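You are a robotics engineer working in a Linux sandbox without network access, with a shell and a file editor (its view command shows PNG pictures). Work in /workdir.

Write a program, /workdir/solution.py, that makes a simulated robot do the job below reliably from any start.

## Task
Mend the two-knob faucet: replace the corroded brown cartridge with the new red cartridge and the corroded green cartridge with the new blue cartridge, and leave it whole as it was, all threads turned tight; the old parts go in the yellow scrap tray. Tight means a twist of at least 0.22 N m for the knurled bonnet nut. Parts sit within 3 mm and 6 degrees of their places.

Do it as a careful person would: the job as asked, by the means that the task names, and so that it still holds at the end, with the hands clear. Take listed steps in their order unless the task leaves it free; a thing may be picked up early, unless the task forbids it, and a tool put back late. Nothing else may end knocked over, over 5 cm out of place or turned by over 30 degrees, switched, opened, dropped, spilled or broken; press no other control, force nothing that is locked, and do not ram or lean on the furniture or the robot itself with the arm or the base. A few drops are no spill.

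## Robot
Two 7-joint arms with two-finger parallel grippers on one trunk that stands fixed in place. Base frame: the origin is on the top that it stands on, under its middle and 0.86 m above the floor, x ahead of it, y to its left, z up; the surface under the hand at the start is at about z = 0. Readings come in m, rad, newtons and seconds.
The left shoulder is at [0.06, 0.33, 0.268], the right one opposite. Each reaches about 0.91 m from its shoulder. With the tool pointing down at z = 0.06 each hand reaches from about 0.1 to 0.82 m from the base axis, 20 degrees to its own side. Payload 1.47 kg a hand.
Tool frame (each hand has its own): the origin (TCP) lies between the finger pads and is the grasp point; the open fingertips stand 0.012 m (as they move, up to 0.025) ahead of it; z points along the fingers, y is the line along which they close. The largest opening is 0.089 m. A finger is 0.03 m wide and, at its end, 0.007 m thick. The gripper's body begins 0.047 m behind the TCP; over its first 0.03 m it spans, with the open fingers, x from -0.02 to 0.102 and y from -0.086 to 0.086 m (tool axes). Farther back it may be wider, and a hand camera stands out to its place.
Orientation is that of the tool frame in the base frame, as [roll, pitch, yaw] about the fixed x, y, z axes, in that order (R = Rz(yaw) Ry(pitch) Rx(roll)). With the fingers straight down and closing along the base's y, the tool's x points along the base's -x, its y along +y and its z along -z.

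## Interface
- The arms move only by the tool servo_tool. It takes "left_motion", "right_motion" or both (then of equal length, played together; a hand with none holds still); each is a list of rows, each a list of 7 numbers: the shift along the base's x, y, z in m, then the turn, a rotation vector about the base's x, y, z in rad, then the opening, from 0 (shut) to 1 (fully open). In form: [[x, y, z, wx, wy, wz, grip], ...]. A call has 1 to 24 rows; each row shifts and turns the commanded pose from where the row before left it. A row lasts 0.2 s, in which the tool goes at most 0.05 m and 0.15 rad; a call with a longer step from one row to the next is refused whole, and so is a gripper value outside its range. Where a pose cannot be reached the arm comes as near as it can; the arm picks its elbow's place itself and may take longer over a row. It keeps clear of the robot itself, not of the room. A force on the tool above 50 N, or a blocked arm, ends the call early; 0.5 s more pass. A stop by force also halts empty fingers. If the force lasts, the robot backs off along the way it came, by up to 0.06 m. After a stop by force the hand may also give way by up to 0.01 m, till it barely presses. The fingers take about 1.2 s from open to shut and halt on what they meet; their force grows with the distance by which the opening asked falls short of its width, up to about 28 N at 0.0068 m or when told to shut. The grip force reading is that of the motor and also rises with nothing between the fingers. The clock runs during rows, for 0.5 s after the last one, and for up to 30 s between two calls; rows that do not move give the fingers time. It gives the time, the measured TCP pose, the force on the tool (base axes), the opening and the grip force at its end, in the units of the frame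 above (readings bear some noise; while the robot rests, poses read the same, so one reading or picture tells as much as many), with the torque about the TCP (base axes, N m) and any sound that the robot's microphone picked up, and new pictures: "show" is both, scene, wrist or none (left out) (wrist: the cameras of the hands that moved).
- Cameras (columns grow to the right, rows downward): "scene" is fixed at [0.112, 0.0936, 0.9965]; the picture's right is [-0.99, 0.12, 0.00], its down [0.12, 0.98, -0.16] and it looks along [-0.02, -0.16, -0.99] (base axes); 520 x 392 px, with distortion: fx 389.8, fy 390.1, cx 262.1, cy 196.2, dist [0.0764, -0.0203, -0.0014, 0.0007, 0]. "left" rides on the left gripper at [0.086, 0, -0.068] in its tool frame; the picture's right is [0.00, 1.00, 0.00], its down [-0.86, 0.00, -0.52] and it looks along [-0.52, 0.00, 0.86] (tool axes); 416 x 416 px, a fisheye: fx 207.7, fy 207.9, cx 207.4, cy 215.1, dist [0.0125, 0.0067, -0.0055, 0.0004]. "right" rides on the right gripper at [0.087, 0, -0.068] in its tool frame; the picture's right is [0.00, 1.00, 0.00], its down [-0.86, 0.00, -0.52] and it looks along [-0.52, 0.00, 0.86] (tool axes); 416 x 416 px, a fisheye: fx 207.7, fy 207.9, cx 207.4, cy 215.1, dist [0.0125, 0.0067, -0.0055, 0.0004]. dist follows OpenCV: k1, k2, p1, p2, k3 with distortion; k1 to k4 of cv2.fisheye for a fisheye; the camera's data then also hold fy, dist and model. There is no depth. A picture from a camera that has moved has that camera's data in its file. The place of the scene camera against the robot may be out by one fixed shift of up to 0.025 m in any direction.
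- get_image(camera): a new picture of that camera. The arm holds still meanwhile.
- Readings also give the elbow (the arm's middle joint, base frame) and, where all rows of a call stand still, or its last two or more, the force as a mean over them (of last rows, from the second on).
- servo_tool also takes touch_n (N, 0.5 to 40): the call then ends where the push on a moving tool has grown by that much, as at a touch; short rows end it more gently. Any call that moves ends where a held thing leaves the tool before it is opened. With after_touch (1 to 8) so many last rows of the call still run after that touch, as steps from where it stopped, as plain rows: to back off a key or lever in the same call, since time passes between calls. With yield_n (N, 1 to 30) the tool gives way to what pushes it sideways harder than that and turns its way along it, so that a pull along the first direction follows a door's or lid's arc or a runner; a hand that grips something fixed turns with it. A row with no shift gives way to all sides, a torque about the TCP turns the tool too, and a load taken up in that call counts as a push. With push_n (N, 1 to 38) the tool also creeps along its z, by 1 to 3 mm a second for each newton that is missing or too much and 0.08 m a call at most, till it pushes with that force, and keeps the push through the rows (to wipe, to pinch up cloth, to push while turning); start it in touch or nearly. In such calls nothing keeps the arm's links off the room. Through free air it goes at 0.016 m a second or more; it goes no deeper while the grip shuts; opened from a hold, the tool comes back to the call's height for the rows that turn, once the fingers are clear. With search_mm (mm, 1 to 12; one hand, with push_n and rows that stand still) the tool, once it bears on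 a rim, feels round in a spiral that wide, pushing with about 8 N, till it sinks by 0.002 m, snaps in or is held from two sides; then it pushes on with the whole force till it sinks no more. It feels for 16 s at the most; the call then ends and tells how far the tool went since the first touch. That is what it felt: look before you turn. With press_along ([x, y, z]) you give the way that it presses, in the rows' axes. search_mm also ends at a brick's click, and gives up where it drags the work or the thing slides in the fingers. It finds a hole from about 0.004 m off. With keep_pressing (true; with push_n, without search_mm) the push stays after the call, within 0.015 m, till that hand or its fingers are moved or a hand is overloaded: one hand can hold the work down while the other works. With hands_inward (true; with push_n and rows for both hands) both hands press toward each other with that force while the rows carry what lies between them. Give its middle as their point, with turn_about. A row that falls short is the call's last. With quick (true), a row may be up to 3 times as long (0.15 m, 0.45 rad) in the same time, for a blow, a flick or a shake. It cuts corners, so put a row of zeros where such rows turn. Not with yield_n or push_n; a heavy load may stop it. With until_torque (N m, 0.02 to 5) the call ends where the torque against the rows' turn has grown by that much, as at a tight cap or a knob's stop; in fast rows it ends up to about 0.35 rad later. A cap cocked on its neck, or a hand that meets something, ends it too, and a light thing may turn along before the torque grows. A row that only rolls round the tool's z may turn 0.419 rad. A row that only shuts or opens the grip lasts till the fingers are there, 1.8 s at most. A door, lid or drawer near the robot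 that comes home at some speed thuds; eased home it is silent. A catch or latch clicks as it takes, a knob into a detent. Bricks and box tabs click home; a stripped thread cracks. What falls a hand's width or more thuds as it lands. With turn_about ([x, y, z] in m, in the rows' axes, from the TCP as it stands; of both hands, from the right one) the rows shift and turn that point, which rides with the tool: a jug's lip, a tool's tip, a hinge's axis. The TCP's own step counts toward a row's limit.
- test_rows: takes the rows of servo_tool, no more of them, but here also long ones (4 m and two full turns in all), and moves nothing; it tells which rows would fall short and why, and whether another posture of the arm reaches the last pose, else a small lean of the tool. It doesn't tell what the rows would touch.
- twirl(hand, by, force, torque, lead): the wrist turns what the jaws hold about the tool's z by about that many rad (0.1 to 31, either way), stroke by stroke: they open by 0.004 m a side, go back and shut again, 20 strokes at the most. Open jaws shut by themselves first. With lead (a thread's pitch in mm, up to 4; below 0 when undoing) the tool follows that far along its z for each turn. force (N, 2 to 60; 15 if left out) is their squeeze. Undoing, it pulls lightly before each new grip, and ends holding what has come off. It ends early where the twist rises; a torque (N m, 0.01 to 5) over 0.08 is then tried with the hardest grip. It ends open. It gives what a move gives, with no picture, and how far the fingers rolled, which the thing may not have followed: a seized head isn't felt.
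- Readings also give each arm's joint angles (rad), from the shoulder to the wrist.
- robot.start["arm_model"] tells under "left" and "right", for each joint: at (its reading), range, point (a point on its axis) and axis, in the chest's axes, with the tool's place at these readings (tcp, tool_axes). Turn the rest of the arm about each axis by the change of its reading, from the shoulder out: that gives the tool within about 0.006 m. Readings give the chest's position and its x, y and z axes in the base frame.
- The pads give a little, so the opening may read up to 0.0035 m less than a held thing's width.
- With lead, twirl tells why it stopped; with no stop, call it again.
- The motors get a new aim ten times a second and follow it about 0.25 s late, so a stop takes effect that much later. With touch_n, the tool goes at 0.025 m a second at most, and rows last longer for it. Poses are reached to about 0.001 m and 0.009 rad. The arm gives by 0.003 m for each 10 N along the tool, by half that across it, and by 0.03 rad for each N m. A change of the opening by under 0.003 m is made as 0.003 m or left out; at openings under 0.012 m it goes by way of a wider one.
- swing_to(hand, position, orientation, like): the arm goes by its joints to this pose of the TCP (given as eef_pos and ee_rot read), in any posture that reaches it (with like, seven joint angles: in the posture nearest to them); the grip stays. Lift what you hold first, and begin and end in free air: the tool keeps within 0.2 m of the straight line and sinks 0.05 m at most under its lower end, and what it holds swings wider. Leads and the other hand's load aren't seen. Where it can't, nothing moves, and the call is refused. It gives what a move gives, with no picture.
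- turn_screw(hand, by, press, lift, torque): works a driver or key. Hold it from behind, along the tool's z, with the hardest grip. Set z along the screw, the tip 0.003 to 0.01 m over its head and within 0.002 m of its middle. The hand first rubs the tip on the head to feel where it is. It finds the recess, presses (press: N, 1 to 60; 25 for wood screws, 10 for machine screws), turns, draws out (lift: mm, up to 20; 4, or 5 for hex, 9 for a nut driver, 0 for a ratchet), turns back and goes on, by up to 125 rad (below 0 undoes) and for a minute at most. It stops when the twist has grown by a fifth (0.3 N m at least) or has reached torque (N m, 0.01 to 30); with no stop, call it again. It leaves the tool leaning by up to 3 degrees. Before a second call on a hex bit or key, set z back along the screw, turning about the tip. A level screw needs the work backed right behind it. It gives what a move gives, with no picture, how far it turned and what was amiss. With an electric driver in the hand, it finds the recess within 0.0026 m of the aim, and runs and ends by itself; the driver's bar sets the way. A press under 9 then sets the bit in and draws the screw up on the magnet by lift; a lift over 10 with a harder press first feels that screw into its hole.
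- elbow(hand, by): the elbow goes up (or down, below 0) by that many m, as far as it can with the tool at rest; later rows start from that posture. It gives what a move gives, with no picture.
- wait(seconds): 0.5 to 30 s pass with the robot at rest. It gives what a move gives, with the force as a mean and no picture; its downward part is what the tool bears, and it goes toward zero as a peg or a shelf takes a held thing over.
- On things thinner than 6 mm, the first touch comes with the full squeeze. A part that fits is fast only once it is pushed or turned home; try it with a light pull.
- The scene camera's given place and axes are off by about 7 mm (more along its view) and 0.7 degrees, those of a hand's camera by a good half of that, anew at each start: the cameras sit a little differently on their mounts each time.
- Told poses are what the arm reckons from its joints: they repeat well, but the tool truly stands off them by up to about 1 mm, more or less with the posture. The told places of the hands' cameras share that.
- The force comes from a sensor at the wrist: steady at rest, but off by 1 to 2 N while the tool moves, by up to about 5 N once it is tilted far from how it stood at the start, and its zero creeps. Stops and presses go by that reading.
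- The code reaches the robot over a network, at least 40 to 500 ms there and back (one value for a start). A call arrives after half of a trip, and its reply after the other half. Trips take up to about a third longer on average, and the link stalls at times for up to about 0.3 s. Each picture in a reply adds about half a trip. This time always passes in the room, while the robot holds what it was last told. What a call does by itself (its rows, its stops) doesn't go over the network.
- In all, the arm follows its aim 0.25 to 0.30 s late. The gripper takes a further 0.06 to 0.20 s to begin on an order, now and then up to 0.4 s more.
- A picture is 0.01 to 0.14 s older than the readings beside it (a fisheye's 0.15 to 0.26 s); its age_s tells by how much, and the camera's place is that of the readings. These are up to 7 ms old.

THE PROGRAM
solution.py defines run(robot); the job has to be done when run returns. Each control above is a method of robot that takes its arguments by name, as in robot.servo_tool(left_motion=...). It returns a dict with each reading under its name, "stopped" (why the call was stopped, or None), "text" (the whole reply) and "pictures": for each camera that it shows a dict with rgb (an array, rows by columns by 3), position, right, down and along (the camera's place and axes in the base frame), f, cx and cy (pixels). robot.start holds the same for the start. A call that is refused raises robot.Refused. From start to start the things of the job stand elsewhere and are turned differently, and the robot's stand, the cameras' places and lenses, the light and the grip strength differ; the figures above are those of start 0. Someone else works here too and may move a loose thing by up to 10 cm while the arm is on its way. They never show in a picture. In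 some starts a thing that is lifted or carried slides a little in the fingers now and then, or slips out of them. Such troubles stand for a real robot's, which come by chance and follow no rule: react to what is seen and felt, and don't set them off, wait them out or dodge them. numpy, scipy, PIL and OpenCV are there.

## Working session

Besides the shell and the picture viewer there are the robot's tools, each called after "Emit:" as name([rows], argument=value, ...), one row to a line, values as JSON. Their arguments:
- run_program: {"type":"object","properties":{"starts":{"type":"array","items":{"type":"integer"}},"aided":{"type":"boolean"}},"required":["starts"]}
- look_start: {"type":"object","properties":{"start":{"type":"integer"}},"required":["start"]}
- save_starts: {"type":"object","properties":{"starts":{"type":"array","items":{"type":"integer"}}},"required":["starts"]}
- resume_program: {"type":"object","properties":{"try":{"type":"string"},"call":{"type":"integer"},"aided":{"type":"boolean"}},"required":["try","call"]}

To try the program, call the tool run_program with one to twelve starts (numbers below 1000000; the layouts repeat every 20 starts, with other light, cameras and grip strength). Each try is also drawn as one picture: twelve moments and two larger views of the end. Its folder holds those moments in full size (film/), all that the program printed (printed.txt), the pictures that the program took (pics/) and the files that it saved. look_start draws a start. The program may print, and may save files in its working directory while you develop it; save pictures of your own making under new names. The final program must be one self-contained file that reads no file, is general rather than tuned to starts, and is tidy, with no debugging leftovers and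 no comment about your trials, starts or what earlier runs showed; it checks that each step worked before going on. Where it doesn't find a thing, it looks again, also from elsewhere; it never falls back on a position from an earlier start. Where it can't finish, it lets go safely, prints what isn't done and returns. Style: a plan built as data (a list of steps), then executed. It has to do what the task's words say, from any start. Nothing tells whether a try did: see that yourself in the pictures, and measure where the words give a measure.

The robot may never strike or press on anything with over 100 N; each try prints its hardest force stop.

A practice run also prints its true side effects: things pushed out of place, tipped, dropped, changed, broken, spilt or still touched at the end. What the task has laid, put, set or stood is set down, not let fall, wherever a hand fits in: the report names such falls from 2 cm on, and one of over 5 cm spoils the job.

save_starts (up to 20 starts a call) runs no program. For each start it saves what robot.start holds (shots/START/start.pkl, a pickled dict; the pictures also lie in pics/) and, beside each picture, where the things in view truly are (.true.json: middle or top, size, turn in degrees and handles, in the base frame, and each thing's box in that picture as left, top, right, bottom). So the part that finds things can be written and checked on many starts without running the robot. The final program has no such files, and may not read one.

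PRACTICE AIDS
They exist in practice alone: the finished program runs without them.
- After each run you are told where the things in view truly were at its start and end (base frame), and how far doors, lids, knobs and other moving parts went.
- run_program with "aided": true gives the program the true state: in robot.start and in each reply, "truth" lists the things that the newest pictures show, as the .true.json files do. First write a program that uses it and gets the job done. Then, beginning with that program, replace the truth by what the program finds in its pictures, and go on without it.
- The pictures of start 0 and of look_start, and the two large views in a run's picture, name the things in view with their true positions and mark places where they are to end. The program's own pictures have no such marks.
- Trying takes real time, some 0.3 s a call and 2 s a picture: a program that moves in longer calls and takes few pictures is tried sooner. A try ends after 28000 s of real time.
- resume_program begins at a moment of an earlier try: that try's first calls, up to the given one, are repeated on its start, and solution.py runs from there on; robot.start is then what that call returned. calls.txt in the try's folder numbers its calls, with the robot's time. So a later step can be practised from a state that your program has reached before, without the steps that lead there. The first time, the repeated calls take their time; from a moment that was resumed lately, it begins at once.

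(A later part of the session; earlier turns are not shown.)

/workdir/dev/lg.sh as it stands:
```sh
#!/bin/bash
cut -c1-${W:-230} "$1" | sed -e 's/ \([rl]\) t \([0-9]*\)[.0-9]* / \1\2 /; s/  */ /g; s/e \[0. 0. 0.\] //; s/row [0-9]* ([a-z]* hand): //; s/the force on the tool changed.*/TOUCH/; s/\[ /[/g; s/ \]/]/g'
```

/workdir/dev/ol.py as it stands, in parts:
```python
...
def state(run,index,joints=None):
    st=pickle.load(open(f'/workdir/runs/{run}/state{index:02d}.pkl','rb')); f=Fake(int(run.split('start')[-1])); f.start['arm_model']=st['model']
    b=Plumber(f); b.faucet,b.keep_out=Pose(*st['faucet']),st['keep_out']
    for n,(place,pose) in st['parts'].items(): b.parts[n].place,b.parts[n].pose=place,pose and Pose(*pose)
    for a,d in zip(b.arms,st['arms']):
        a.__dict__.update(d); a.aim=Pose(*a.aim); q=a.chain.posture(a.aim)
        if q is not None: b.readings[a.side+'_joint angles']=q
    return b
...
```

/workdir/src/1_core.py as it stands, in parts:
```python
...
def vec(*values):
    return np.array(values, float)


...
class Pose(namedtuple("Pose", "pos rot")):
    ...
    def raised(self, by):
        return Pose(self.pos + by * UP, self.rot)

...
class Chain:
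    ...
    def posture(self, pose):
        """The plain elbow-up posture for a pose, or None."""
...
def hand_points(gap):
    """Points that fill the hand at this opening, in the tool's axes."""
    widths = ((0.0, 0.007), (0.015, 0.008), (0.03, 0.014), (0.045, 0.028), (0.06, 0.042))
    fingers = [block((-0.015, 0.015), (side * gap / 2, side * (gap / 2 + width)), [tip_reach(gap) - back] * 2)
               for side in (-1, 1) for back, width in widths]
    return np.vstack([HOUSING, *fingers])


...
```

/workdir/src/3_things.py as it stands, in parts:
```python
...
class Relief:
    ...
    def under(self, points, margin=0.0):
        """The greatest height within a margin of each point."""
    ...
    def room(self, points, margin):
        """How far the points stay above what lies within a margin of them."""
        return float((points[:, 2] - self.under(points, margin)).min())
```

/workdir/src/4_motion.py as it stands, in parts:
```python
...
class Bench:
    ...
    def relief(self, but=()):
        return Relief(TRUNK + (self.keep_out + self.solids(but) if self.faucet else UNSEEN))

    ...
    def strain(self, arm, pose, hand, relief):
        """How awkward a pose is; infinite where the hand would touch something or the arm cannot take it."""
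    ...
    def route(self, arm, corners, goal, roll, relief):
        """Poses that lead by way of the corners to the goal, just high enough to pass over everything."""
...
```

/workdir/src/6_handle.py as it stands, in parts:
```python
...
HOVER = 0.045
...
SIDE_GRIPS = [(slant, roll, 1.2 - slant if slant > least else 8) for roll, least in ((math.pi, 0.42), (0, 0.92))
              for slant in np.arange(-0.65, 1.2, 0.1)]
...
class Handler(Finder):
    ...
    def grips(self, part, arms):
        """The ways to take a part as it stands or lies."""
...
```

```bash
cd /workdir && cut -c1-200 dev/exp8.py | tail -22; W=170 dev/lg.sh runs/010_start15/log.txt | grep -v "^snap\|^ *$" | head -70
```

```text
        settle(a,at_height(p,0.137),DOWN); say(a,'over'); held(a,'over',new)
        a.shift(vec(0,0,-0.02),touch_n=2.5); say(a,'touch')
        try:
            if a.pos[2]>0.1305 or meth=='search':
                a.play([[0]*7]*3,push_n=22,search_mm=3); say(a,'search')
            if meth=='plain':
                for i in range(6): a.shift(vec(0,0,-0.004)); say(a,' down')
            if meth=='yield':
                for i in range(3): a.shift(vec(0,0,-0.008),step=0.002,yield_n=1.5); say(a,' yield')
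            if meth=='own':
                for i in range(8):
                    f=a.force; a.shift(vec(f[0]/3500,f[1]/3500,-0.003 if f[2]<18 else 0)); say(a,' own')
            if meth=='push':
                for i in range(2): a.play([[0]*7]*8,push_n=18); say(a,' push')
            if meth=='pushyield':
                for i in range(2): a.play([[0]*7]*8,push_n=18,yield_n=1.5); say(a,' pushyield')
        except robot.Refused as e: log('refused',e)
        held(a,'in',new)
        a.resume()
        for i in range(4):
            a.shift(vec(0,0,0.008),step=0.002,yield_n=1.5); say(a,' out')
        a.move(at_height(a.pos,0.15))
 new red cartridge [0.266, -0.215, 0.042] 146.0 0 [0.012, 0.072]
 faucet body [0.336, -0.03, 0.045] -90.0 0 [0.014, 0.076]
 settle [-0.5 -0.8 0.2] [0.002 -0.004 0.002]
 settle [0.2 0. 0.3] [-0.004 0.009 -0.007]
grip r194 [0.2658 -0.215 0.0677] e [-0.3 -0.8 0.5] j7 -2.64 F [-0.3 -0.6 0.2] T [0.08 -0.05 0.] g 0.0147 
HELD grip new red cartridge [0. -0.1 25.7] tilt 0 yaw 146.0 gap 0.0147 z 0.042
HELD over new red cartridge [0.5 -0.1 25.3] tilt 0 yaw 146.0 gap 0.0147 z 0.134
 faucet body [0.336, -0.03, 0.045] -90.0 0 [0.014, 0.076]
===== (0, 0) plain
 settle [0.2 -0.5 0.6] [-0.002 0.005 -0.006]
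 settle [-0.8 -0.2 0.4] [-0.006 -0.004 0.004]
 settle [0.3 -1. -0.8] [0.007 0.002 0.002]
over r201 [0.3361 0.0195 0.1363] e [-0.9 -0.7 0.9] j7 -2.23 F [-0.4 0. -0.3] T [0. -0.05 0.01] g 0.0147 
HELD over new red cartridge [1. 0.4 25.3] tilt 1 yaw 145.0 gap 0.0147 z 0.111
touch r203 [0.336 0.0195 0.1271] j7 -2.23 F [0.5 1.5 -3.7] T [0.11 -0.06 0.] g 0.0147 TOUCH
 down r204 [0.3363 0.0199 0.1276] e [-0.3 -0.4 -4.5] j7 -2.23 F [-1.2 -1.5 4.2] T [-0.02 0.07 0.] g 0.0147 
 down r204 [0.3364 0.0207 0.1252] e [-0.4 -1.2 -6.1] j7 -2.23 F [-1.1 -0.9 5.4] T [0.05 -0.02 0.01] g 0.0147 
 down r205 [0.3368 0.0209 0.1238] e [-0.8 -1.4 -8.7] j7 -2.22 F [-1.6 -2.3 10.1] T [-0.09 0.06 0.] g 0.0147 
 down r206 [0.3356 0.0201 0.114] e [0.4 -0.6 -2.9] j7 -2.22 F [0.1 0.4 0.4] T [0.04 -0.05 0.01] g 0.0147 
 down r207 [0.3356 0.0197 0.1094] e [0.4 -0.2 -2.3] j7 -2.22 F [0. 0. 0.1] T [0.06 -0.02 0.] g 0.0147 
 down r208 [0.336 0.0204 0.1078] e [0. -0.9 -4.7] j7 -2.21 F [-1. -1.5 5.3] T [0. 0.04 -0.01] g 0.0147 
HELD in new red cartridge [0.9 0.5 25.8] tilt 1 yaw 145.0 gap 0.0147 z 0.082
 out r210 [0.3364 0.0214 0.1138] j7 -2.21 F [-0.6 -1.7 0.6] T [-0.04 0. -0.01] g 0.0147 
 out r211 [0.3367 0.0212 0.121] j7 -2.22 F [-0.8 -0.3 -0.1] T [0.03 -0.04 -0.01] g 0.0147 
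 out r213 [0.3366 0.0213 0.1295] j7 -2.23 F [-0.2 0. -0.3] T [-0.01 -0.02 0.01] g 0.0147 
 out r215 [0.3365 0.0213 0.137] j7 -2.23 F [0. 0. -0.3] T [0.01 0.01 0.] g 0.0147 
===== (0, 0) yield
 settle [0.4 0.4 0.2] [-0.001 0.003 -0.005]
 settle [0.2 0.2 0.4] [0. 0.002 0.002]
over r218 [0.3353 0.0203 0.1366] e [0.6 0.6 0.6] j7 -2.22 F [0. -0.3 -0.3] T [0.05 0.01 0.01] g 0.0147 
HELD over new red cartridge [0.4 0.7 25.6] tilt 1 yaw 145.0 gap 0.0147 z 0.111
touch r220 [0.3352 0.0198 0.1272] j7 -2.21 F [0.1 0.8 -3.3] T [0.04 -0.01 0.] g 0.0147 TOUCH
 yield r221 [0.3364 0.0211 0.1248] j7 -2.21 F [-1.9 -0.4 6.2] T [0.06 -0.01 -0.02] g 0.0147 
 yield r223 [0.3364 0.0213 0.1195] j7 -2.20 F [-1.1 -0.9 9.5] T [-0.02 0.02 0.] g 0.0147 
 yield r225 [0.3363 0.0214 0.1098] j7 -2.20 F [-1.5 0.3 6.7] T [0.01 0.06 0.01] g 0.0147 
HELD in new red cartridge [0.4 -0.4 25.8] tilt 1 yaw 145.0 gap 0.0147 z 0.084
 out r226 [0.3356 0.0199 0.1106] j7 -2.20 F [1.1 2.5 -5.3] T [0.18 -0.1 0.] g 0.0147 
 out r228 [0.335 0.0187 0.1182] j7 -2.21 F [0.1 -0.6 -6.] T [0.05 -0.02 0.] g 0.0147 
 out r230 [0.335 0.0193 0.127] j7 -2.21 F [-0.4 -1.3 -5.8] T [0.03 -0.05 0.] g 0.0147 
 out r232 [0.3354 0.0198 0.1372] j7 -2.22 F [-0.1 -0.3 -0.1] T [0.04 -0.01 0.] g 0.0147 
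===== (1, 0) own
 settle [0.2 0.6 0.8] [-0.001 0.003 0.002]
 settle [0. -0.2 -0.3] [-0.004 -0.005 0.002]
over r234 [0.3365 0.0207 0.1373] e [0.2 0.4 0.5] j7 -2.23 F [-0.3 -0.1 -0.1] T [0.02 -0.04 0.] g 0.0147 
HELD over new red cartridge [0.4 0.2 25.3] tilt 1 yaw 146.0 gap 0.0147 z 0.112
touch r236 [0.3364 0.0207 0.1288] j7 -2.23 F [0.1 0.4 -2.9] T [0.03 -0.04 0.01] g 0.0147 TOUCH
 own r237 [0.3364 0.0207 0.1291] e [0. 0.1 -3.3] j7 -2.23 F [-1.3 -1.7 2.4] T [-0.04 0.05 0.02] g 0.0147 
 own r238 [0.3368 0.021 0.1271] e [-0.7 -0.7 -4.3] j7 -2.23 F [-1. -1. 5.2] T [0.05 0.03 0.] g 0.0147 
 own r238 [0.3367 0.0209 0.1249] e [-0.9 -0.9 -5.1] j7 -2.23 F [-1.3 -0.9 5.5] T [0.02 0.02 0.] g 0.0147 
 own r239 [0.3366 0.0209 0.1247] e [-1.2 -1.1 -7.9] j7 -2.22 F [-1. -1.7 9.8] T [-0.01 0.02 0.] g 0.0147 
 own r240 [0.3365 0.0211 0.122] e [-1.4 -1.8 -8.2] j7 -2.22 F [-1.1 -2. 10.2] T [-0.01 0.01 0.01] g 0.0147 
 own r241 [0.3364 0.0208 0.119] e [-1.6 -2.1 -8.2] j7 -2.22 F [0. -0.5 9.2] T [0.06 0.05 0.02] g 0.0147 
 own r242 [0.3364 0.0208 0.116] e [-1.6 -2.2 -8.2] j7 -2.22 F [-0.6 -0.4 9.5] T [0.03 -0.01 0.] g 0.0147 
 own r243 [0.3364 0.0208 0.1128] e [-1.8 -2.3 -8.] j7 -2.22 F [-0.6 -0.3 9.6] T [0.04 -0.02 0.] g 0.0147 
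HELD in new red cartridge [0.5 -0.1 25.8] tilt 1 yaw 146.0 gap 0.0147 z 0.087
 out r244 [0.3355 0.0194 0.113] j7 -2.22 F [0.8 1.8 -4.6] T [0.17 -0.1 0.03] g 0.0147 
 out r246 [0.3352 0.0185 0.121] j7 -2.22 F [-0.1 -0.9 -5.3] T [0.06 -0.02 0.01] g 0.0147 
 out r248 [0.3352 0.0187 0.1279] j7 -2.23 F [-0.3 -1. -5.9] T [0.05 -0.03 -0.01] g 0.0147 
 out r249 [0.3357 0.0198 0.1382] j7 -2.23 F [-0.2 -0.6 -0.1] T [0.09 -0.02 0.01] g 0.0147 
===== (0, 1) yield
 settle [0.5 0. -0.7] [-0.002 -0.004 0.]
 settle [-0.4 0.4 0.7] [0.002 0.005 0.]
 settle [0.6 0.3 -0.6] [-0.003 -0.003 0.]
over r254 [0.3362 0.0219 0.1374] e [0. 0.3 -1.] j7 -2.21 F [-0.5 -0.4 0.2] T [0.07 -0.06 0.] g 0.0147 
HELD over new red cartridge [0.3 0.1 25.4] tilt 1 yaw 146.0 gap 0.0147 z 0.112
touch r255 [0.3358 0.021 0.1284] j7 -2.21 F [0.4 -0.1 -3.] T [0.08 -0.08 0.01] g 0.0147 TOUCH
 yield r257 [0.3361 0.0217 0.1258] j7 -2.21 F [1.1 0.4 3.1] T [0.04 -0.06 -0.01] g 0.0147 
 yield r259 [0.3361 0.0215 0.1214] j7 -2.21 F [-0.1 -1.4 9.4] T [0.02 -0.02 0.02] g 0.0147 
 yield r260 [0.3358 0.0215 0.1131] j7 -2.20 F [-0.5 -1.4 9.4] T [0.06 -0.05 0.01] g 0.0147 
HELD in new red cartridge [-0.2 0.6 26.1] tilt 1 yaw 146.0 gap 0.0147 z 0.087
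```

```bash
cd /workdir && W=190 dev/lg.sh runs/010_start15/log.txt | grep -v "^snap\|^ *$\|settle\|^ out\|HELD over" | sed -n '48,100p'
```

```text
HELD in new red cartridge [-0.1 0.7 25.3] tilt 1 yaw 147.0 gap 0.0147 z 0.082
===== (0, -2) search
over r292 [0.3359 0.018 0.1371] e [-0.4 1.6 0.7] j7 -2.23 F [-0.3 -0.1 -0.1] T [0.02 -0.02 0.] g 0.0147 
touch r294 [0.3355 0.0187 0.1312] j7 -2.22 F [-0.4 -0.2 0.9] T [0.03 -0.01 0.] g 0.0153 TOUCH
search r300 [0.3365 0.0225 0.107] j7 -2.19 F [-0.5 -0.8 1.] T [0.08 -0.01 0.01] g 0.0147 it sank and bears again, or is held fro ['the right tool w
HELD in new red cartridge [0.8 -0.4 25.] tilt 0 yaw 147.0 gap 0.0147 z 0.082
===== (2, 1) search
over r310 [0.3377 0.0215 0.1374] e [0.1 -0.1 0.] j7 -2.22 F [-0.3 -0.5 0.1] T [0.07 -0.05 0.] g 0.0147 
touch r312 [0.3372 0.0216 0.1271] j7 -2.21 F [0.8 0.3 -2.] T [0.12 -0.02 0.01] g 0.0147 TOUCH
search r323 [0.3372 0.0212 0.1068] j7 -2.19 F [-0.5 -1.2 0.] T [0.06 0.03 -0.04] g 0.0147 it sank and bears again, or is held fro ['the right tool w
HELD in new red cartridge [1.1 -0.2 24.8] tilt 0 yaw 147.0 gap 0.0147 z 0.082
===== (-2, 2) pushyield
over r332 [0.3333 0.0224 0.137] e [0.6 0.1 -0.2] j7 -2.21 F [-0.2 -0.3 0.2] T [0.04 -0.03 0.] g 0.0147 
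touch r333 [0.3341 0.0227 0.131] j7 -2.21 F [-0.2 -0.1 0.9] T [0.09 -0.04 0.01] g 0.0147 TOUCH
search r340 [0.3372 0.0219 0.1066] j7 -2.18 F [-0.4 -0.5 1.2] T [0.08 -0.05 0.02] g 0.0147 it sank and bears again, or is held fro ['the right tool w
 pushyield r342 [0.3372 0.0222 0.1065] j7 -2.17 F [-1.5 -1.1 19.] T [0.05 -0.01 -0.01] g 0.0147 
 pushyield r344 [0.3372 0.0221 0.1064] j7 -2.17 F [-1.5 -1. 18.8] T [0.04 -0.01 -0.01] g 0.0147 
HELD in new red cartridge [0.5 0.2 24.4] tilt 1 yaw 149.0 gap 0.0147 z 0.082
```

```bash
cd /workdir && dev/L 021_start0 "===== ('stand_up" | head -24; echo; dev/L 021_start7 "===== ('stand_up" | grep -v "^ *#\|view\|> " | head -50
```

```text
===== ('stand_up', 'red cartridge') calls 148 t 199.6 real 19:01:40
> stand_up red cartridge
  > park red cartridge
  > pick red cartridge
       test: left hand FS: row 11, 12 (row 11: BODY; short by 0.037 m and 0.0 rad; noposture)
       test: left hand FS: row 11, 12, 13 (row 11: BODY; short by 0.019 m and 0.0 rad; noposture)
       test: left hand FS: row 11, 12, 13 (row 11: BODY; short by 0.037 m and 0.0 rad; noposture)
       test: left hand FS: row 11, 12 (row 11: BODY; short by 0.037 m and 0.0 rad; noposture)
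       test: left hand FS: row 11, 12, 13 (row 11: the arm would meet the other arm; short by 0.044 m and 0.0 rad; noposture)
       test: left hand FS: row 11, 12, 13 (row 11: BODY; short by 0.037 m and 0.0 rad; noposture)
       test: left hand FS: row 7, 8, 9 (row 7: BODY; short by 0.012 m and 0.122 rad; noposture)
       test: left hand FS: row 11, 12 (row 11: BODY; short by 0.034 m and 0.0 rad; noposture)
       test: left hand FS: row 11, 12, 13 (row 11: BODY; short by 0.018 m and 0.0 rad; noposture)
       test: left hand FS: row 11, 12, 13 (row 11: BODY; short by 0.034 m and 0.0 rad; noposture)
       test: left hand FS: row 11, 12 (row 11: BODY; short by 0.034 m and 0.0 rad; noposture)
       test: left hand FS: row 11, 12, 13 (row 11: the arm would meet the other arm; short by 0.018 m and 0.0 rad; noposture)
       test: left hand FS: row 11, 12, 13 (row 11: BODY; short by 0.034 m and 0.0 rad; noposture)
       test: left hand FS: row 5, 6, 7, 8, 9 (row 5: the arm would meet the other arm; short by 0.022 m and 0.262 rad; noposture)
       test: left hand FS: row 11, 12 (row 11: BODY; short by 0.031 m and 0.0 rad; noposture)
       test: left hand FS: row 11, 12, 13 (row 11: BODY; short by 0.017 m and 0.0 rad; noposture)
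       test: left hand FS: row 11, 12, 13 (row 11: BODY; short by 0.031 m and 0.0 rad; noposture)
       test: left hand FS: row 10, 11, 12 (row 10: BODY; short by 0.039 m and 0.0 rad; noposture)
       test: left hand FS: row 11, 12 (row 11: BODY; short by 0.032 m and 0.0 rad; noposture)
       test: left hand FS: row 11, 12 (row 11: BODY; short by 0.039 m and 0.0 rad; noposture)

===== ('stand_up', 'red cartridge') calls 146 t 203.0 real 19:01:47
    < confirm (True, 'q 0.83', '[0.105 -0.077 0.01] tilt 90 ERR [5. -0.7 0.3] tt 90 ty 86.0')
    < confirm (True, 'q 0.83', '[0.18 0.062 0.022] tilt 90 ERR [3.5 -2.9 0.3] tt 90 ty 44.0')
       test: right hand FS: row 8, 9, 10 (row 8: the arm would meet the other arm; short by 0.014 m and 0.017 rad; noposture; it does with the tool turned by [0
       test: right hand FS: row 10, 11 (row 10: the arm would meet the other arm; short by 0.028 m and 0.0 rad; noposture; it does with the tool turned by [0.03
       test: right hand FS: row 13, 14 (row 13: the arm would meet the other arm; short by 0.027 m and 0.0 rad; noposture; it does with the tool turned by [0.03
    < confirm (True, 'q 0.77', '[0.177 0.064 0.022] tilt 90 ERR [0.3 -0.8 0.3] tt 90 ty 44.0')
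     TROUBLE the jaws did not close on the red cartridge
   TROUBLE the jaws did not close on the red cartridge
      < ranked [('0.59', '[0.199 -0.01 0.022] tilt 90 ERR [-4.7 0.7 0.3] tt 90 ty -157.0')]
      < ranked [('0.66', '[0.204 -0.011 0.022] tilt 90 ERR [-0.3 -0.5 0.3] tt 90 ty -157.0')]
      < ranked [('0.66', '[0.204 -0.012 0.022] tilt 90 ERR [-0.2 -0.6 0.3] tt 90 ty -157.0')]
    < locate [0.204 -0.012 0.022] tilt 90 ERR [-0.2 -0.6 0.3] tt 90 ty -157.0
    < confirm (True, 'q 0.70', '[0.203 -0.012 0.022] tilt 90 ERR [-0.8 -1.3 0.3] tt 90 ty -157.0')
    < confirm (True, 'q 0.71', '[0.191 0.051 0.042] tilt 0 ERR [-2.2 1.3 0.] tt 0 ty -19.0')
===== ('stand_up', 'blue cartridge') calls 255 t 361.4 real 19:04:40
       test: right hand FS: row 2, 3, 4, 5 (row 2: the arm would meet the other arm; short by 0.048 m and 0.0 rad; another posture of the arm reaches the last pose)
       test: right hand FS: row 2, 3, 4, 5, 6 (row 2: the arm would meet the other arm; short by 0.076 m and 0.0 rad; another posture of the arm reaches the last pose)
       test: right hand FS: row 2, 3, 4 (row 2: the arm would meet the other arm; short by 0.048 m and 0.0 rad; another posture of the arm reaches the last pose)
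       test: right hand FS: row 2, 3, 4, 5, 6 (row 2: the arm would meet the other arm; short by 0.076 m and 0.0 rad; another posture of the arm reaches the last pose)
    < confirm (True, 'q 0.77', '[0.371 -0.192 0.026] tilt 53 ERR [-0.5 0.6 0.3] tt 51 ty 107.0')
    < confirm (True, 'q 0.43', '[0.286 -0.236 0.042] tilt 0 ERR [-1.6 -1.3 0.] tt 0 ty -153.0')
===== ('take_off', 'blue knob') calls 281 t 397.6 real 19:05:24
  < sight_faucet [0.2847 -0.0797 0. ] yaw 0.004 ERR [-0.3 0.3] ty -90.0
  < confirm (True, 'q 0.78', '[0.285 -0.13 0.106] tilt 0 ERR [-0. 1.4 0.] tt 0 ty -90.0')
    < confirm (True, 'q 0.75', '[0.308 -0.311 0.028] tilt 0 ERR [-0.9 0.6 0.] tt 0 ty -90.0')
===== ('take_off', 'red knob') calls 321 t 465.7 real 19:06:55
  < sight_faucet [0.2847 -0.0804 0. ] yaw 0.004 ERR [-0.3 0.6] ty -90.0
  < confirm (True, 'q 0.73', '[0.287 -0.03 0.106] tilt 0 ERR [2.4 0.4 0.] tt 0 ty -90.0')
    < confirm (True, 'q 0.81', '[0.182 -0.16 0.028] tilt 0 ERR [1.8 0.9 0.] tt 0 ty 60.0')
===== ('take_off', 'cover') calls 361 t 537.6 real 19:08:34
    < confirm (True, 'q 0.69', '[0.074 -0.131 0.052] tilt 0 ERR [3.4 0.5 -0.] tt 0 ty -90.0')
===== ('take_off', 'red nut') calls 377 t 559.4 real 19:09:01
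  < sight_faucet [0.288 -0.0805 0. ] yaw 0.004 ERR [2. -0.5] ty -90.0
    < confirm (True, 'q 0.57', '[0.204 -0.023 0.021] tilt 0 ERR [0.8 -1.6 -0.5] tt 0 ty -14.0')
===== ('scrap', 'brown cartridge') calls 428 t 634.6 real 19:10:57
  < sight_faucet [0.2889 -0.0811 0. ] yaw 0.002 ERR [2.9 -0.1] ty -90.0
  < confirm (True, 'q 0.66', '[0.298 0.127 0.023] tilt 0 ERR [2.1 -1.1 0.] tt 0 ty -90.0')
===== ('insert', 'red cartridge') calls 454 t 669.3 real 19:11:37
    < sight_faucet [0.2887 -0.0812 0. ] yaw 0.001 ERR [2.7 -0.2] ty -90.0
      < confirm (True, 'q 0.74', '[0.193 0.05 0.042] tilt 0 ERR [-0.7 -0.1 0.] tt 0 ty -19.0')
  < press (0.0076, False)
    < sight_faucet [0.2864 -0.0804 0. ] yaw 0.006 ERR [0.4 0.6] ty -90.0
      < confirm (True, 'q 0.83', '[0.182 0.069 0.042] tilt 0 ERR [0.9 0.2 0.] tt 0 ty -15.0')
   TROUBLE the red cartridge does not sit home
    < sight_faucet [0.2858 -0.08 0. ] yaw 0.004 ERR [0.8 -0.] ty -90.0
      < confirm (True, 'q 0.82', '[0.182 0.069 0.042] tilt 0 ERR [0.6 0.1 0.] tt 0 ty -15.0')
  < press (0.0065, False)
    < sight_faucet [0.2855 -0.0801 0. ] yaw 0.005 ERR [0.5 -0.1] ty -90.0
      < confirm (True, 'q 0.83', '[0.19 0.059 0.042] tilt 0 ERR [0. 0.1 0.] tt 0 ty -11.0')
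```

```bash
cd /workdir && dev/L 021_start0 "===== ('stand_up" | grep -v "test:" | head -24;  dev/L 021_start0 "===== ('stand_up" | grep -B6 -m1 "#" ; echo; dev/L 021_start7 "===== ('stand_up" | grep -B22 -A6 -m1 "TROUBLE" | grep -v test:; grep -h "ERR" runs/021_start7/log.txt | grep calib
```

```text
===== ('stand_up', 'red cartridge') calls 148 t 199.6 real 19:01:40
> stand_up red cartridge
  > park red cartridge
  > pick red cartridge
     #173 l t209 17 [0.324 0.4398 0.3016] j7 -1.11 F [-0.7, -0.2, -0.2] Tz -0.02 g 0.0377 
     TROUBLE the left hand did not get through: out of reach
   TROUBLE the left hand did not get through: out of reach
> back_off 
   #174 r t210 1 [0.3308 -0.4401 0.3017] j7 -1.82 F [0.3, -0.5, 0.3] Tz 0.0 g 0.0887 
   #175 l t211 1 [0.324 0.4395 0.3019] j7 -1.11 F [-0.8, -0.1, -0.4] Tz -0.02 g 0.0496 
> stand_up red cartridge
  > park red cartridge
  > pick red cartridge
     #177 r t212 3 [0.3308 -0.4401 0.3017] j7 -1.82 F [0.3, -0.5, 0.3] Tz -0.01 g 0.0887 
     #178 l t214 elbow 1 {'hand': 'left', 'by': 0.1771094195791647} [0.3243 0.439 0.3024] j7 -1.86 F [-0.6, -0.2, -0.1] Tz -0.02 g 0.0496 
     #203 l t220 3 [0.3305 0.4394 0.3005] j7 -1.82 F [-0.7, -0.1, -0.2] Tz -0.02 g 0.0377 
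     TROUBLE no hand finds a way there
   TROUBLE no hand finds a way there
> back_off 
   #215 r t223 1 [0.3308 -0.4402 0.3017] j7 -1.82 F [0.4, -0.2, 0.1] Tz 0.0 g 0.0887 
   #216 l t224 1 [0.3305 0.4392 0.3005] j7 -1.82 F [-0.7, -0.1, -0.2] Tz -0.02 g 0.0496 
> stand_up red cartridge
  > park red cartridge
  > pick red cartridge
       test: left hand FS: row 10, 11, 12 (row 10: BODY; short by 0.039 m and 0.0 rad; noposture)
       test: left hand FS: row 11, 12 (row 11: BODY; short by 0.032 m and 0.0 rad; noposture)
       test: left hand FS: row 11, 12 (row 11: BODY; short by 0.039 m and 0.0 rad; noposture)
       test: left hand FS: row 10, 11, 12 (row 10: BODY; short by 0.039 m and 0.0 rad; noposture)
       test: left hand FS: row 10, 11, 12 (row 10: the arm would meet the other arm; short by 0.021 m and 0.0 rad; noposture)
       test: left hand FS: row 11, 12 (row 11: BODY; short by 0.039 m and 0.0 rad; noposture)
     #173 l t209 17 [0.324 0.4398 0.3016] j7 -1.11 F [-0.7, -0.2, -0.2] Tz -0.02 g 0.0377 

       #163 l t234 1 {'touch_n': 2.5} [0.1899 0.0522 0.0409] j7 -2.92 F [0.3, 0.3, 0.6] Tz 0.01 g 0.0196 TOUCH 
       #164 l t235 1 [0.1899 0.0522 0.0408] j7 -2.92 F [0.3, -0.3, 0.0] Tz 0.01 g 0.0375 
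       #165 l t236 3 [0.1896 0.052 0.0863] j7 -2.98 F [0.2, -0.5, -0.2] Tz 0.0 g 0.0375 
    > confirm left red cartridge
       view 33 
    < confirm (True, 'q 0.83', '[0.18 0.062 0.022] tilt 90 ERR [3.5 -2.9 0.3] tt 90 ty 44.0')
  > pick red cartridge
     #169 l t242 19 [0.3292 0.4402 0.2999] j7 -2.10 F [0.3, -0.5, -0.2] Tz 0.0 g 0.0375 
     #170 r t244 elbow 1 {'hand': 'right', 'by': 0.1318018542376087} [0.329 -0.4383 0.3013] j7 -1.94 F [-0.1, -0.4, 0.3] Tz 0.0 g 0.0888 
     #175 r t250 17 [0.1792 0.0627 0.0897] j7 -0.36 F [-0.1, -0.2, 0.0] Tz 0.0 g 0.0375 
    > confirm right red cartridge
       view 34 
    < confirm (True, 'q 0.77', '[0.177 0.064 0.022] tilt 90 ERR [0.3 -0.8 0.3] tt 90 ty 44.0')
    > lower_around right red cartridge 
       #178 r t252 1 [0.1763 0.0649 0.09 ] j7 -0.36 F [-0.3, 0.1, 0.0] Tz 0.0 g 0.0375 
       #179 r t253 1 [0.1768 0.0637 0.0887] j7 -0.36 F [-0.2, 0.3, 0.0] Tz -0.02 g 0.0375 
       #180 r t254 1 [0.1774 0.0639 0.0884] j7 -0.36 F [-0.3, 0.3, 0.1] Tz -0.01 g 0.0375 
       #181 r t257 1 {'touch_n': 5} [0.1778 0.0635 0.0433] j7 -0.28 F [-0.5, 0.1, -0.2] Tz 0.01 g 0.0375 
     #182 r t258 1 [0.1779 0.0634 0.0432] j7 -0.28 F [-0.5, 0.2, -0.2] Tz 0.01 g 0.0 
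     TROUBLE the jaws did not close on the red cartridge
   TROUBLE the jaws did not close on the red cartridge
> back_off 
   #183 r t260 6 [0.1774 0.0635 0.1603] j7 -0.51 F [0.1, 0.1, 0.2] Tz -0.02 g 0.0 
   #184 l t261 1 [0.3291 0.4398 0.2998] j7 -2.10 F [0.1, -0.4, -0.6] Tz 0.01 g 0.0496 
> stand_up red cartridge
  > park red cartridge
  < calibrate [ 0.2868 -0.0806  0.    ] yaw 0.004 ERR [ 1.8 -0.6] tyaw -90.0 cam [-7.1 -0.8  5.7 -5.3  1.1 -7.9] gains [1.02 1.   0.88]
  < calibrate [ 0.2848 -0.0796  0.    ] yaw -0.001 ERR [-0.2  0.4] tyaw -90.0 cam [-5.7 -1.4 -5.   1.3  4.2 -4.5] gains [1.04 1.   0.89]
```

```bash
cd /workdir && cat > /tmp/a.py <<'E'
exec(open('/workdir/dev/ol.py').read())
b=state('021_start0',1); part=b.parts['red cartridge']; rel=b.relief([part]); hand=hand_points(0.038)
print(part.pose((0,0,0.03)),part.pose.rot[:,2])
for o,(slant,roll,c) in zip(b.grips(part,b.arms),SIDE_GRIPS*2):
    if slant<-0.2:
        q=o.arm.chain.posture(o.pose); P=o.pose(hand); k=np.argmin(P[:,2]-rel.under(P,0.0025))
        r=None
        if q is not None:
            goal=o.pose.raised(HOVER); q2=o.arm.chain.posture(goal)
            r=q2 is not None and [b.route(o.arm,c,goal,-o.arm.sign*(q2[6]-o.arm.joints[6]),b.relief()) is not None for c in ([],[vec(max(p[0],0.26),*p[1:]) for p in (o.arm.aim.pos,goal.pos)])]
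        print(o.arm.side,'%.2f %.1f'%(slant,roll),'strain %.1f'%b.strain(o.arm,o.pose,hand,rel),'room %.4f'%rel.room(P,0.0025),P[k],None if q is None else np.round(q,2),r)
E
python3 /tmp/a.py; grep -c "test: right" runs/021_start0/log.txt; grep "test:" runs/021_start0/log.txt | head -24 | tail -3 | cut -c1-200
```

```text
[ 0.0972 -0.2393  0.0103] [-0.9997 -0.024   0.    ]
right -0.65 3.1 strain 2.0 room 0.0032 [ 0.1223 -0.2197  0.0032] [ 0.52 -0.25 -0.06  3.02  0.3   0.99 -2.94] [True, True]
right -0.55 3.1 strain inf room 0.0033 [ 0.1222 -0.2197  0.0033] [ 0.57 -0.4  -0.06  3.11  0.28  0.95 -2.87] [False, True]
right -0.45 3.1 strain inf room 0.0033 [ 0.1222 -0.2197  0.0033] None None
right -0.35 3.1 strain inf room 0.0034 [ 0.1221 -0.2197  0.0034] None None
right -0.25 3.1 strain inf room 0.0034 [ 0.1229 -0.2577  0.0034] None None
right -0.65 0.0 strain inf room -0.0024 [ 0.2364 -0.2199  0.0096] [ 0.52 -0.25 -0.06  3.02  0.3   0.99  0.2 ] [True, True]
right -0.55 0.0 strain inf room 0.0033 [ 0.1222 -0.2197  0.0033] [ 0.57 -0.4  -0.06  3.11  0.28  0.95  0.27] [True, True]
right -0.45 0.0 strain inf room 0.0033 [ 0.1222 -0.2197  0.0033] None None
right -0.35 0.0 strain inf room 0.0034 [ 0.1221 -0.2197  0.0034] None None
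right -0.25 0.0 strain inf room 0.0034 [ 0.122  -0.2197  0.0034] None None
left -0.65 3.1 strain 1.1 room 0.0032 [ 0.1223 -0.2197  0.0032] [ 1.2   0.76  0.05  1.6   0.66  1.11 -2.27] [True, True]
left -0.55 3.1 strain 0.6 room 0.0033 [ 0.1222 -0.2197  0.0033] [ 1.25  0.72  0.05  1.65  0.59  1.02 -2.21] [False, True]
left -0.45 3.1 strain 0.6 room 0.0033 [ 0.1222 -0.2197  0.0033] [ 1.29  0.68  0.04  1.69  0.52  0.95 -2.14] [False, True]
left -0.35 3.1 strain 1.6 room 0.0034 [ 0.1221 -0.2197  0.0034] [ 1.33  0.65  0.03  1.73  0.43  0.87 -2.05] [False, True]
left -0.25 3.1 strain 2.1 room 0.0034 [ 0.1229 -0.2577  0.0034] [ 1.38  0.63  0.03  1.77  0.32  0.81 -1.95] [False, False]
left -0.65 0.0 strain inf room -0.0024 [ 0.2364 -0.2199  0.0096] [1.2  0.76 0.05 1.6  0.66 1.11 0.87] [True, True]
left -0.55 0.0 strain 0.6 room 0.0033 [ 0.1222 -0.2197  0.0033] [1.25 0.72 0.05 1.65 0.59 1.02 0.93] [True, True]
left -0.45 0.0 strain 0.6 room 0.0033 [ 0.1222 -0.2197  0.0033] [1.29 0.68 0.04 1.69 0.52 0.95 1.  ] [False, True]
left -0.35 0.0 strain 1.6 room 0.0034 [ 0.1221 -0.2197  0.0034] [1.33 0.65 0.03 1.73 0.43 0.87 1.09] [False, True]
left -0.25 0.0 strain 2.1 room 0.0034 [ 0.122  -0.2197  0.0034] [1.38 0.63 0.03 1.77 0.32 0.81 1.2 ] [False, False]
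12
       test: left hand would fall short: row 11, 12, 13 (row 11: the arm would meet the robot's body; short by 0.017 m and 0.0 rad; no clear posture reaches the last pose from here)
       test: left hand would fall short: row 11, 12, 13 (row 11: the arm would meet the robot's body; short by 0.031 m and 0.0 rad; no clear posture reaches the last pose from here)
       test: left hand would fall short: row 10, 11, 12 (row 10: the arm would meet the robot's body; short by 0.039 m and 0.0 rad; no clear posture reaches the last pose from here)
```

```bash
cd /workdir; ls; ls src dev; wc -l src/*; cat dev/build.sh dev/L; cat src/1_core.py
```

```text
__pycache__
dev
log.txt
pics
runs
shots
solution.py
src
start0
dev:
L
all.pkl
build.sh
cal009.pkl
collect.py
core.py
dbg.py
exp1.py
exp10.py
exp11.py
exp12.py
exp13.py
exp2.py
exp3.py
exp4.py
exp5.py
exp6.py
exp7.py
exp8.py
exp9.py
layer.py
lg.sh
lib0.py
m.png
mont.py
off.py
ol.py
pk.py
sc0.png
sc1.png
sc2.png
sc3.png
view.py
vw.py

src:
1_core.py
2_view.py
3_things.py
4_motion.py
5_find.py
6_handle.py
7_job.py
  276 src/1_core.py
  134 src/2_view.py
  108 src/3_things.py
  148 src/4_motion.py
  255 src/5_find.py
  188 src/6_handle.py
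  284 src/7_job.py
 1393 total
#!/bin/bash
# build.sh final | build.sh [python assignments...]
cd /workdir
if [ "$1" = final ]; then cat src/[1-7]_*.py > solution.py; else (cat src/[1-7]_*.py dev/layer.py; for a in "$@"; do echo "$a"; done) > solution.py; fi
python3 -m py_compile solution.py && python3 -m pyflakes solution.py 2>/dev/null; wc -l solution.py
#!/bin/bash
# L run [from-pattern]: compact log
sed -n "/${2:-.}/,\$p" /workdir/runs/$1/log.txt | sed -e 's/ cpu[0-9]*$//; s/\[ /[/g; s/ \]/]/g; s/\([^ ]\)  */\1 /g; s/stopped in row [0-9]* ([a-z]* hand): //; s/ttilt/tt/; s/tyaw/ty/; s/would fall short/FS/; s/the arm would meet the robot.s body/BODY/; s/no clear posture reaches the last pose from here/noposture/' | cut -c1-${W:-200}
"""Mend a two-knob faucet: swap both cartridges and put everything back together."""
import heapq
import math
from collections import namedtuple
from contextlib import suppress

import cv2
import numpy as np
from scipy.optimize import least_squares, minimize
from scipy.spatial.transform import Rotation

FULL_GAP = 0.0887
AHEAD, LEFT, UP = np.eye(3)
DOWN = np.diag([-1.0, 1.0, -1.0])       # fingers down, closing along y, camera towards the robot


class Trouble(Exception):
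    """A step did not work."""


# ---------------------------------------------------------------- geometry

def vec(*values):
    return np.array(values, float)


def unit(v):
    return np.asarray(v, float) / np.linalg.norm(v)


def turn(axis, angle):
    """The rotation matrix about a unit axis."""
    x, y, z = axis
    k = np.array([[0, -z, y], [z, 0, -x], [-y, x, 0]], float)
    return np.eye(3) + math.sin(angle) * k + (1 - math.cos(angle)) * (k @ k)


def rotvec(matrix):
    return Rotation.from_matrix(matrix).as_rotvec()


def spun(vector):
    return Rotation.from_rotvec(vector).as_matrix()


def angle_between(one, other):
    return math.acos(np.clip((np.trace(one @ other.T) - 1) / 2, -1, 1))


def down(yaw):
    """Fingers straight down, turned by yaw about the vertical."""
    return turn(UP, yaw) @ DOWN


def levelled(rot):
    """The fingers-down axes nearest to these."""
    return down(math.atan2(-rot[0, 1], rot[1, 1]))


def around(count):
    return np.linspace(-math.pi, math.pi, count, endpoint=False)


def at_height(point, z):
    return vec(point[0], point[1], z)


def apart(one, other):
    """The level distance between two points."""
    return math.hypot(one[0] - other[0], one[1] - other[1])


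class Pose(namedtuple("Pose", "pos rot")):
    """A place and axes."""

    def __call__(self, points):
        return np.asarray(points, float) @ self.rot.T + self.pos

    def __matmul__(self, other):
        return Pose(self(other.pos), self.rot @ other.rot)

    def inverse(self):
        return Pose(-self.pos @ self.rot, self.rot.T)

    def raised(self, by):
        return Pose(self.pos + by * UP, self.rot)

    @property
    def tilt(self):
        return math.acos(np.clip(self.rot[2, 2], -1, 1))


def upright(pos, yaw=0.0):
    return Pose(np.array(pos, float), turn(UP, yaw))


def drum(radius, low, high, x=0.0, y=0.0):
    """Points on the rims of an upright cylinder."""
    return np.array([(x + radius * math.cos(a), y + radius * math.sin(a), z) for z in {low, high} for a in around(20)])


def block(*spans, pitch=0.015):
    """A lattice of points that fills a box, given by its spans along x, y and z."""
    steps = [np.linspace(low, high, math.ceil(abs(high - low) / pitch) + 1) for low, high in spans]
    return np.stack(np.meshgrid(*steps), -1).reshape(-1, 3)


# ---------------------------------------------------------------- kinematics

class Chain:
    """Forward and inverse kinematics of one arm."""

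    def __init__(self, model, chest):
        self.at = np.array(model["at"])
        self.low, self.high = np.array(model["range"]).T
        self.points = np.array(model["point"]) + chest
        self.axes = np.array([unit(a) for a in model["axis"]])
        self.tcp = np.array(model["tcp"]) + chest
        self.rot = Rotation.from_matrix(np.array(model["tool_axes"]).T).as_matrix()

    def forward(self, q):
        """The tool's pose, and each joint's point and axis."""
        rot, shift = np.eye(3), np.zeros(3)
        points, axes = np.empty((7, 3)), np.empty((7, 3))
        for i in range(7):
            points[i], axes[i] = rot @ self.points[i] + shift, rot @ self.axes[i]
            step = turn(axes[i], q[i] - self.at[i])
            rot, shift = step @ rot, step @ (shift - points[i]) + points[i]
        return Pose(rot @ self.tcp + shift, rot @ self.rot), points, axes

    def solve(self, pose, q, rounds):
        """Joint angles near q that give this pose, or None."""
        for _ in range(rounds):
            now, points, axes = self.forward(q)
            error = np.concatenate([pose.pos - now.pos, 0.25 * rotvec(pose.rot @ now.rot.T)])
            size = np.linalg.norm(error)
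            if size < 1e-3:
                return q
            jac = np.vstack([np.cross(axes, now.pos - points).T, 0.25 * axes.T])
            step = jac.T @ np.linalg.solve(jac @ jac.T + 2e-4 * np.eye(6), error * min(1.0, 0.12 / size))
            q = np.clip(q + step, self.low + 0.04, self.high - 0.04)
        return None

    def margin(self, q):
        """How far the joints are from their stops."""
        return float(np.min(np.minimum(q - self.low, self.high - q)))

    def posture(self, pose):
        """The plain elbow-up posture for a pose, or None."""
        wrist = pose((0, 0, -0.25)) - self.points[0]
        q = vec(math.atan2(wrist[1], wrist[0]) * self.axes[0][2], -0.3, 0, 2.1, 0, 1.3, 0)
        now, _, axes = self.forward(q)
        twist = Rotation.from_matrix(pose.rot @ now.rot.T).as_quat()
        q[6] = (2 * math.atan2(twist[:3] @ axes[6], twist[3]) + math.pi) % math.tau - math.pi
        return self.solve(pose, np.clip(q, self.low + 0.05, self.high - 0.05), rounds=30)


# ---------------------------------------------------------------- the arms

def tip_reach(gap):
    """How far the fingertips stand ahead of the TCP at this opening."""
    return math.sqrt(0.055 ** 2 - (gap / 2 - 0.009) ** 2) - 0.030


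HOUSING = np.vstack([block((-0.02, 0.02), (-0.04, 0.04), (-0.047, -0.047)),
                     block((-0.0375, 0.0375), (-0.05, 0.05), (-0.18, -0.062)),
                     block((-0.055, 0.055), (-0.055, 0.055), (-0.31, -0.18), pitch=0.03),
                     block((0.05, 0.102), (-0.016, 0.016), (-0.1, -0.05))])


def hand_points(gap):
    """Points that fill the hand at this opening, in the tool's axes."""
    widths = ((0.0, 0.007), (0.015, 0.008), (0.03, 0.014), (0.045, 0.028), (0.06, 0.042))
    fingers = [block((-0.015, 0.015), (side * gap / 2, side * (gap / 2 + width)), [tip_reach(gap) - back] * 2)
               for side in (-1, 1) for back, width in widths]
    return np.vstack([HOUSING, *fingers])


class Arm:
    """One arm: its readings, the pose that it was last told, and its moves."""

    def __init__(self, robot, readings, side):
        self.robot, self.readings, self.side = robot, readings, side
        self.sign = 1 if side == "left" else -1
        self.chain = Chain(readings["arm_model"][side], np.array(readings["chest position"]))
        self.aim, self.asked_gap = self.pose, min(self.gap, FULL_GAP)
        self.camera_error, self.camera_gains = np.zeros(6), np.ones(3)
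        self.load = self.load_pose = self.load_gap = None
        self.resting = False

    pos = property(lambda self: np.array(self.readings[self.side + "_eef_pos"]))
    rot = property(lambda self: Rotation.from_euler("xyz", self.readings[self.side + "_ee_rot"]).as_matrix())
    pose = property(lambda self: Pose(self.pos, self.rot))
    force = property(lambda self: np.array(self.readings[self.side + "_wrist_force"]))
    torque = property(lambda self: np.array(self.readings[self.side + "_ft_torque"]))
    gap = property(lambda self: self.readings[self.side + "_finger_gap"])
    joints = property(lambda self: np.array(self.readings[self.side + "_joint angles"]))

    def call(self, control, **arguments):
        reply = getattr(self.robot, control)(**arguments)
        self.readings.update(reply)
        return reply

    def play(self, rows, **options):
        """Run rows of shifts and turns; keep track of the pose that they ask for; stop where the robot does."""
        self.resting = False
        for first in range(0, len(rows), 24):
            part = [[*map(float, row), self.asked_gap / FULL_GAP] for row in rows[first:first + 24]]
            reply = self.call("servo_tool", **{self.side + "_motion": part}, **options)
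            ended = reply["stopped"] or "out of reach" in reply["text"]
            for row in np.array(part):
                self.aim = Pose(self.aim.pos + row[:3], spun(row[3:6]) @ self.aim.rot)
            astray = np.linalg.norm(self.pos - self.aim.pos) > 0.006 and np.linalg.norm(self.force) < 3
            if ended or astray or "yield_n" in options or "push_n" in options:
                self.aim = self.pose
            if ended:
                break
        return reply

    def steps_to(self, poses):
        """The shifts and turns that lead from the pose last told through these."""
        return [np.concatenate([goal.pos - last.pos, rotvec(goal.rot @ last.rot.T)])
                for last, goal in zip([self.aim, *poses], poses)]

    def path(self, poses, step=0.045, **options):
        """Go in straight lines through these poses."""
        rows = []
        for leg in self.steps_to(poses):
            count = max(1, math.ceil(np.linalg.norm(leg[:3]) / step), math.ceil(np.linalg.norm(leg[3:]) / 0.145))
            rows += [leg / count] * count
        return self.play(rows, **options)

    def move(self, pose, **options):
        return self.path([pose], **options)

    def rise(self, by, **options):
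        return self.move(self.aim.raised(by), **options)

    def trim(self):
        """Make up for what the tool stands off the pose that it was told."""
        aim = self.aim
        for _ in range(2):
            off = np.concatenate([aim.pos - self.pos, rotvec(aim.rot @ self.rot.T)])
            if np.linalg.norm(off[:3]) > 0.0005 or np.linalg.norm(off[3:]) > 0.008:
                self.play([0.8 * off])
        self.aim = aim

    def roll(self, angle, rise=0.0, **options):
        """Turn about the vertical with the fingers pointing down."""
        count = max(1, math.ceil(abs(angle) / 0.4))
        return self.play([vec(0, 0, rise, 0, 0, angle) / count] * count, **options)

    def wind_back(self, way):
        """Roll the wrist to where a stroke in this direction has the most room."""
        self.roll(-2.7 * way - self.sign * self.joints[6])

    def stay(self, rows, **options):
        return self.play(np.zeros((rows, 6)), **options)

    def jaws(self, gap, **options):
        self.asked_gap = gap
        return self.stay(1, **options)

    def can_pass(self, poses):
        """Ask the robot whether these poses are in reach, one after the other."""
        rows = [[*map(float, leg), self.asked_gap / FULL_GAP] for leg in self.steps_to(poses)]
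        try:
            return "fall short" not in self.robot.test_rows(**{self.side + "_motion": rows})["text"]
        except self.robot.Refused:
            return False

    def view(self):
        """A picture from the hand's camera, once the hand is still."""
        self.call("wait", seconds=0.5)
        picture = self.call("get_image", camera=self.side)["pictures"][self.side]
        return View(picture, self.rot, self.camera_error, self.camera_gains)
```

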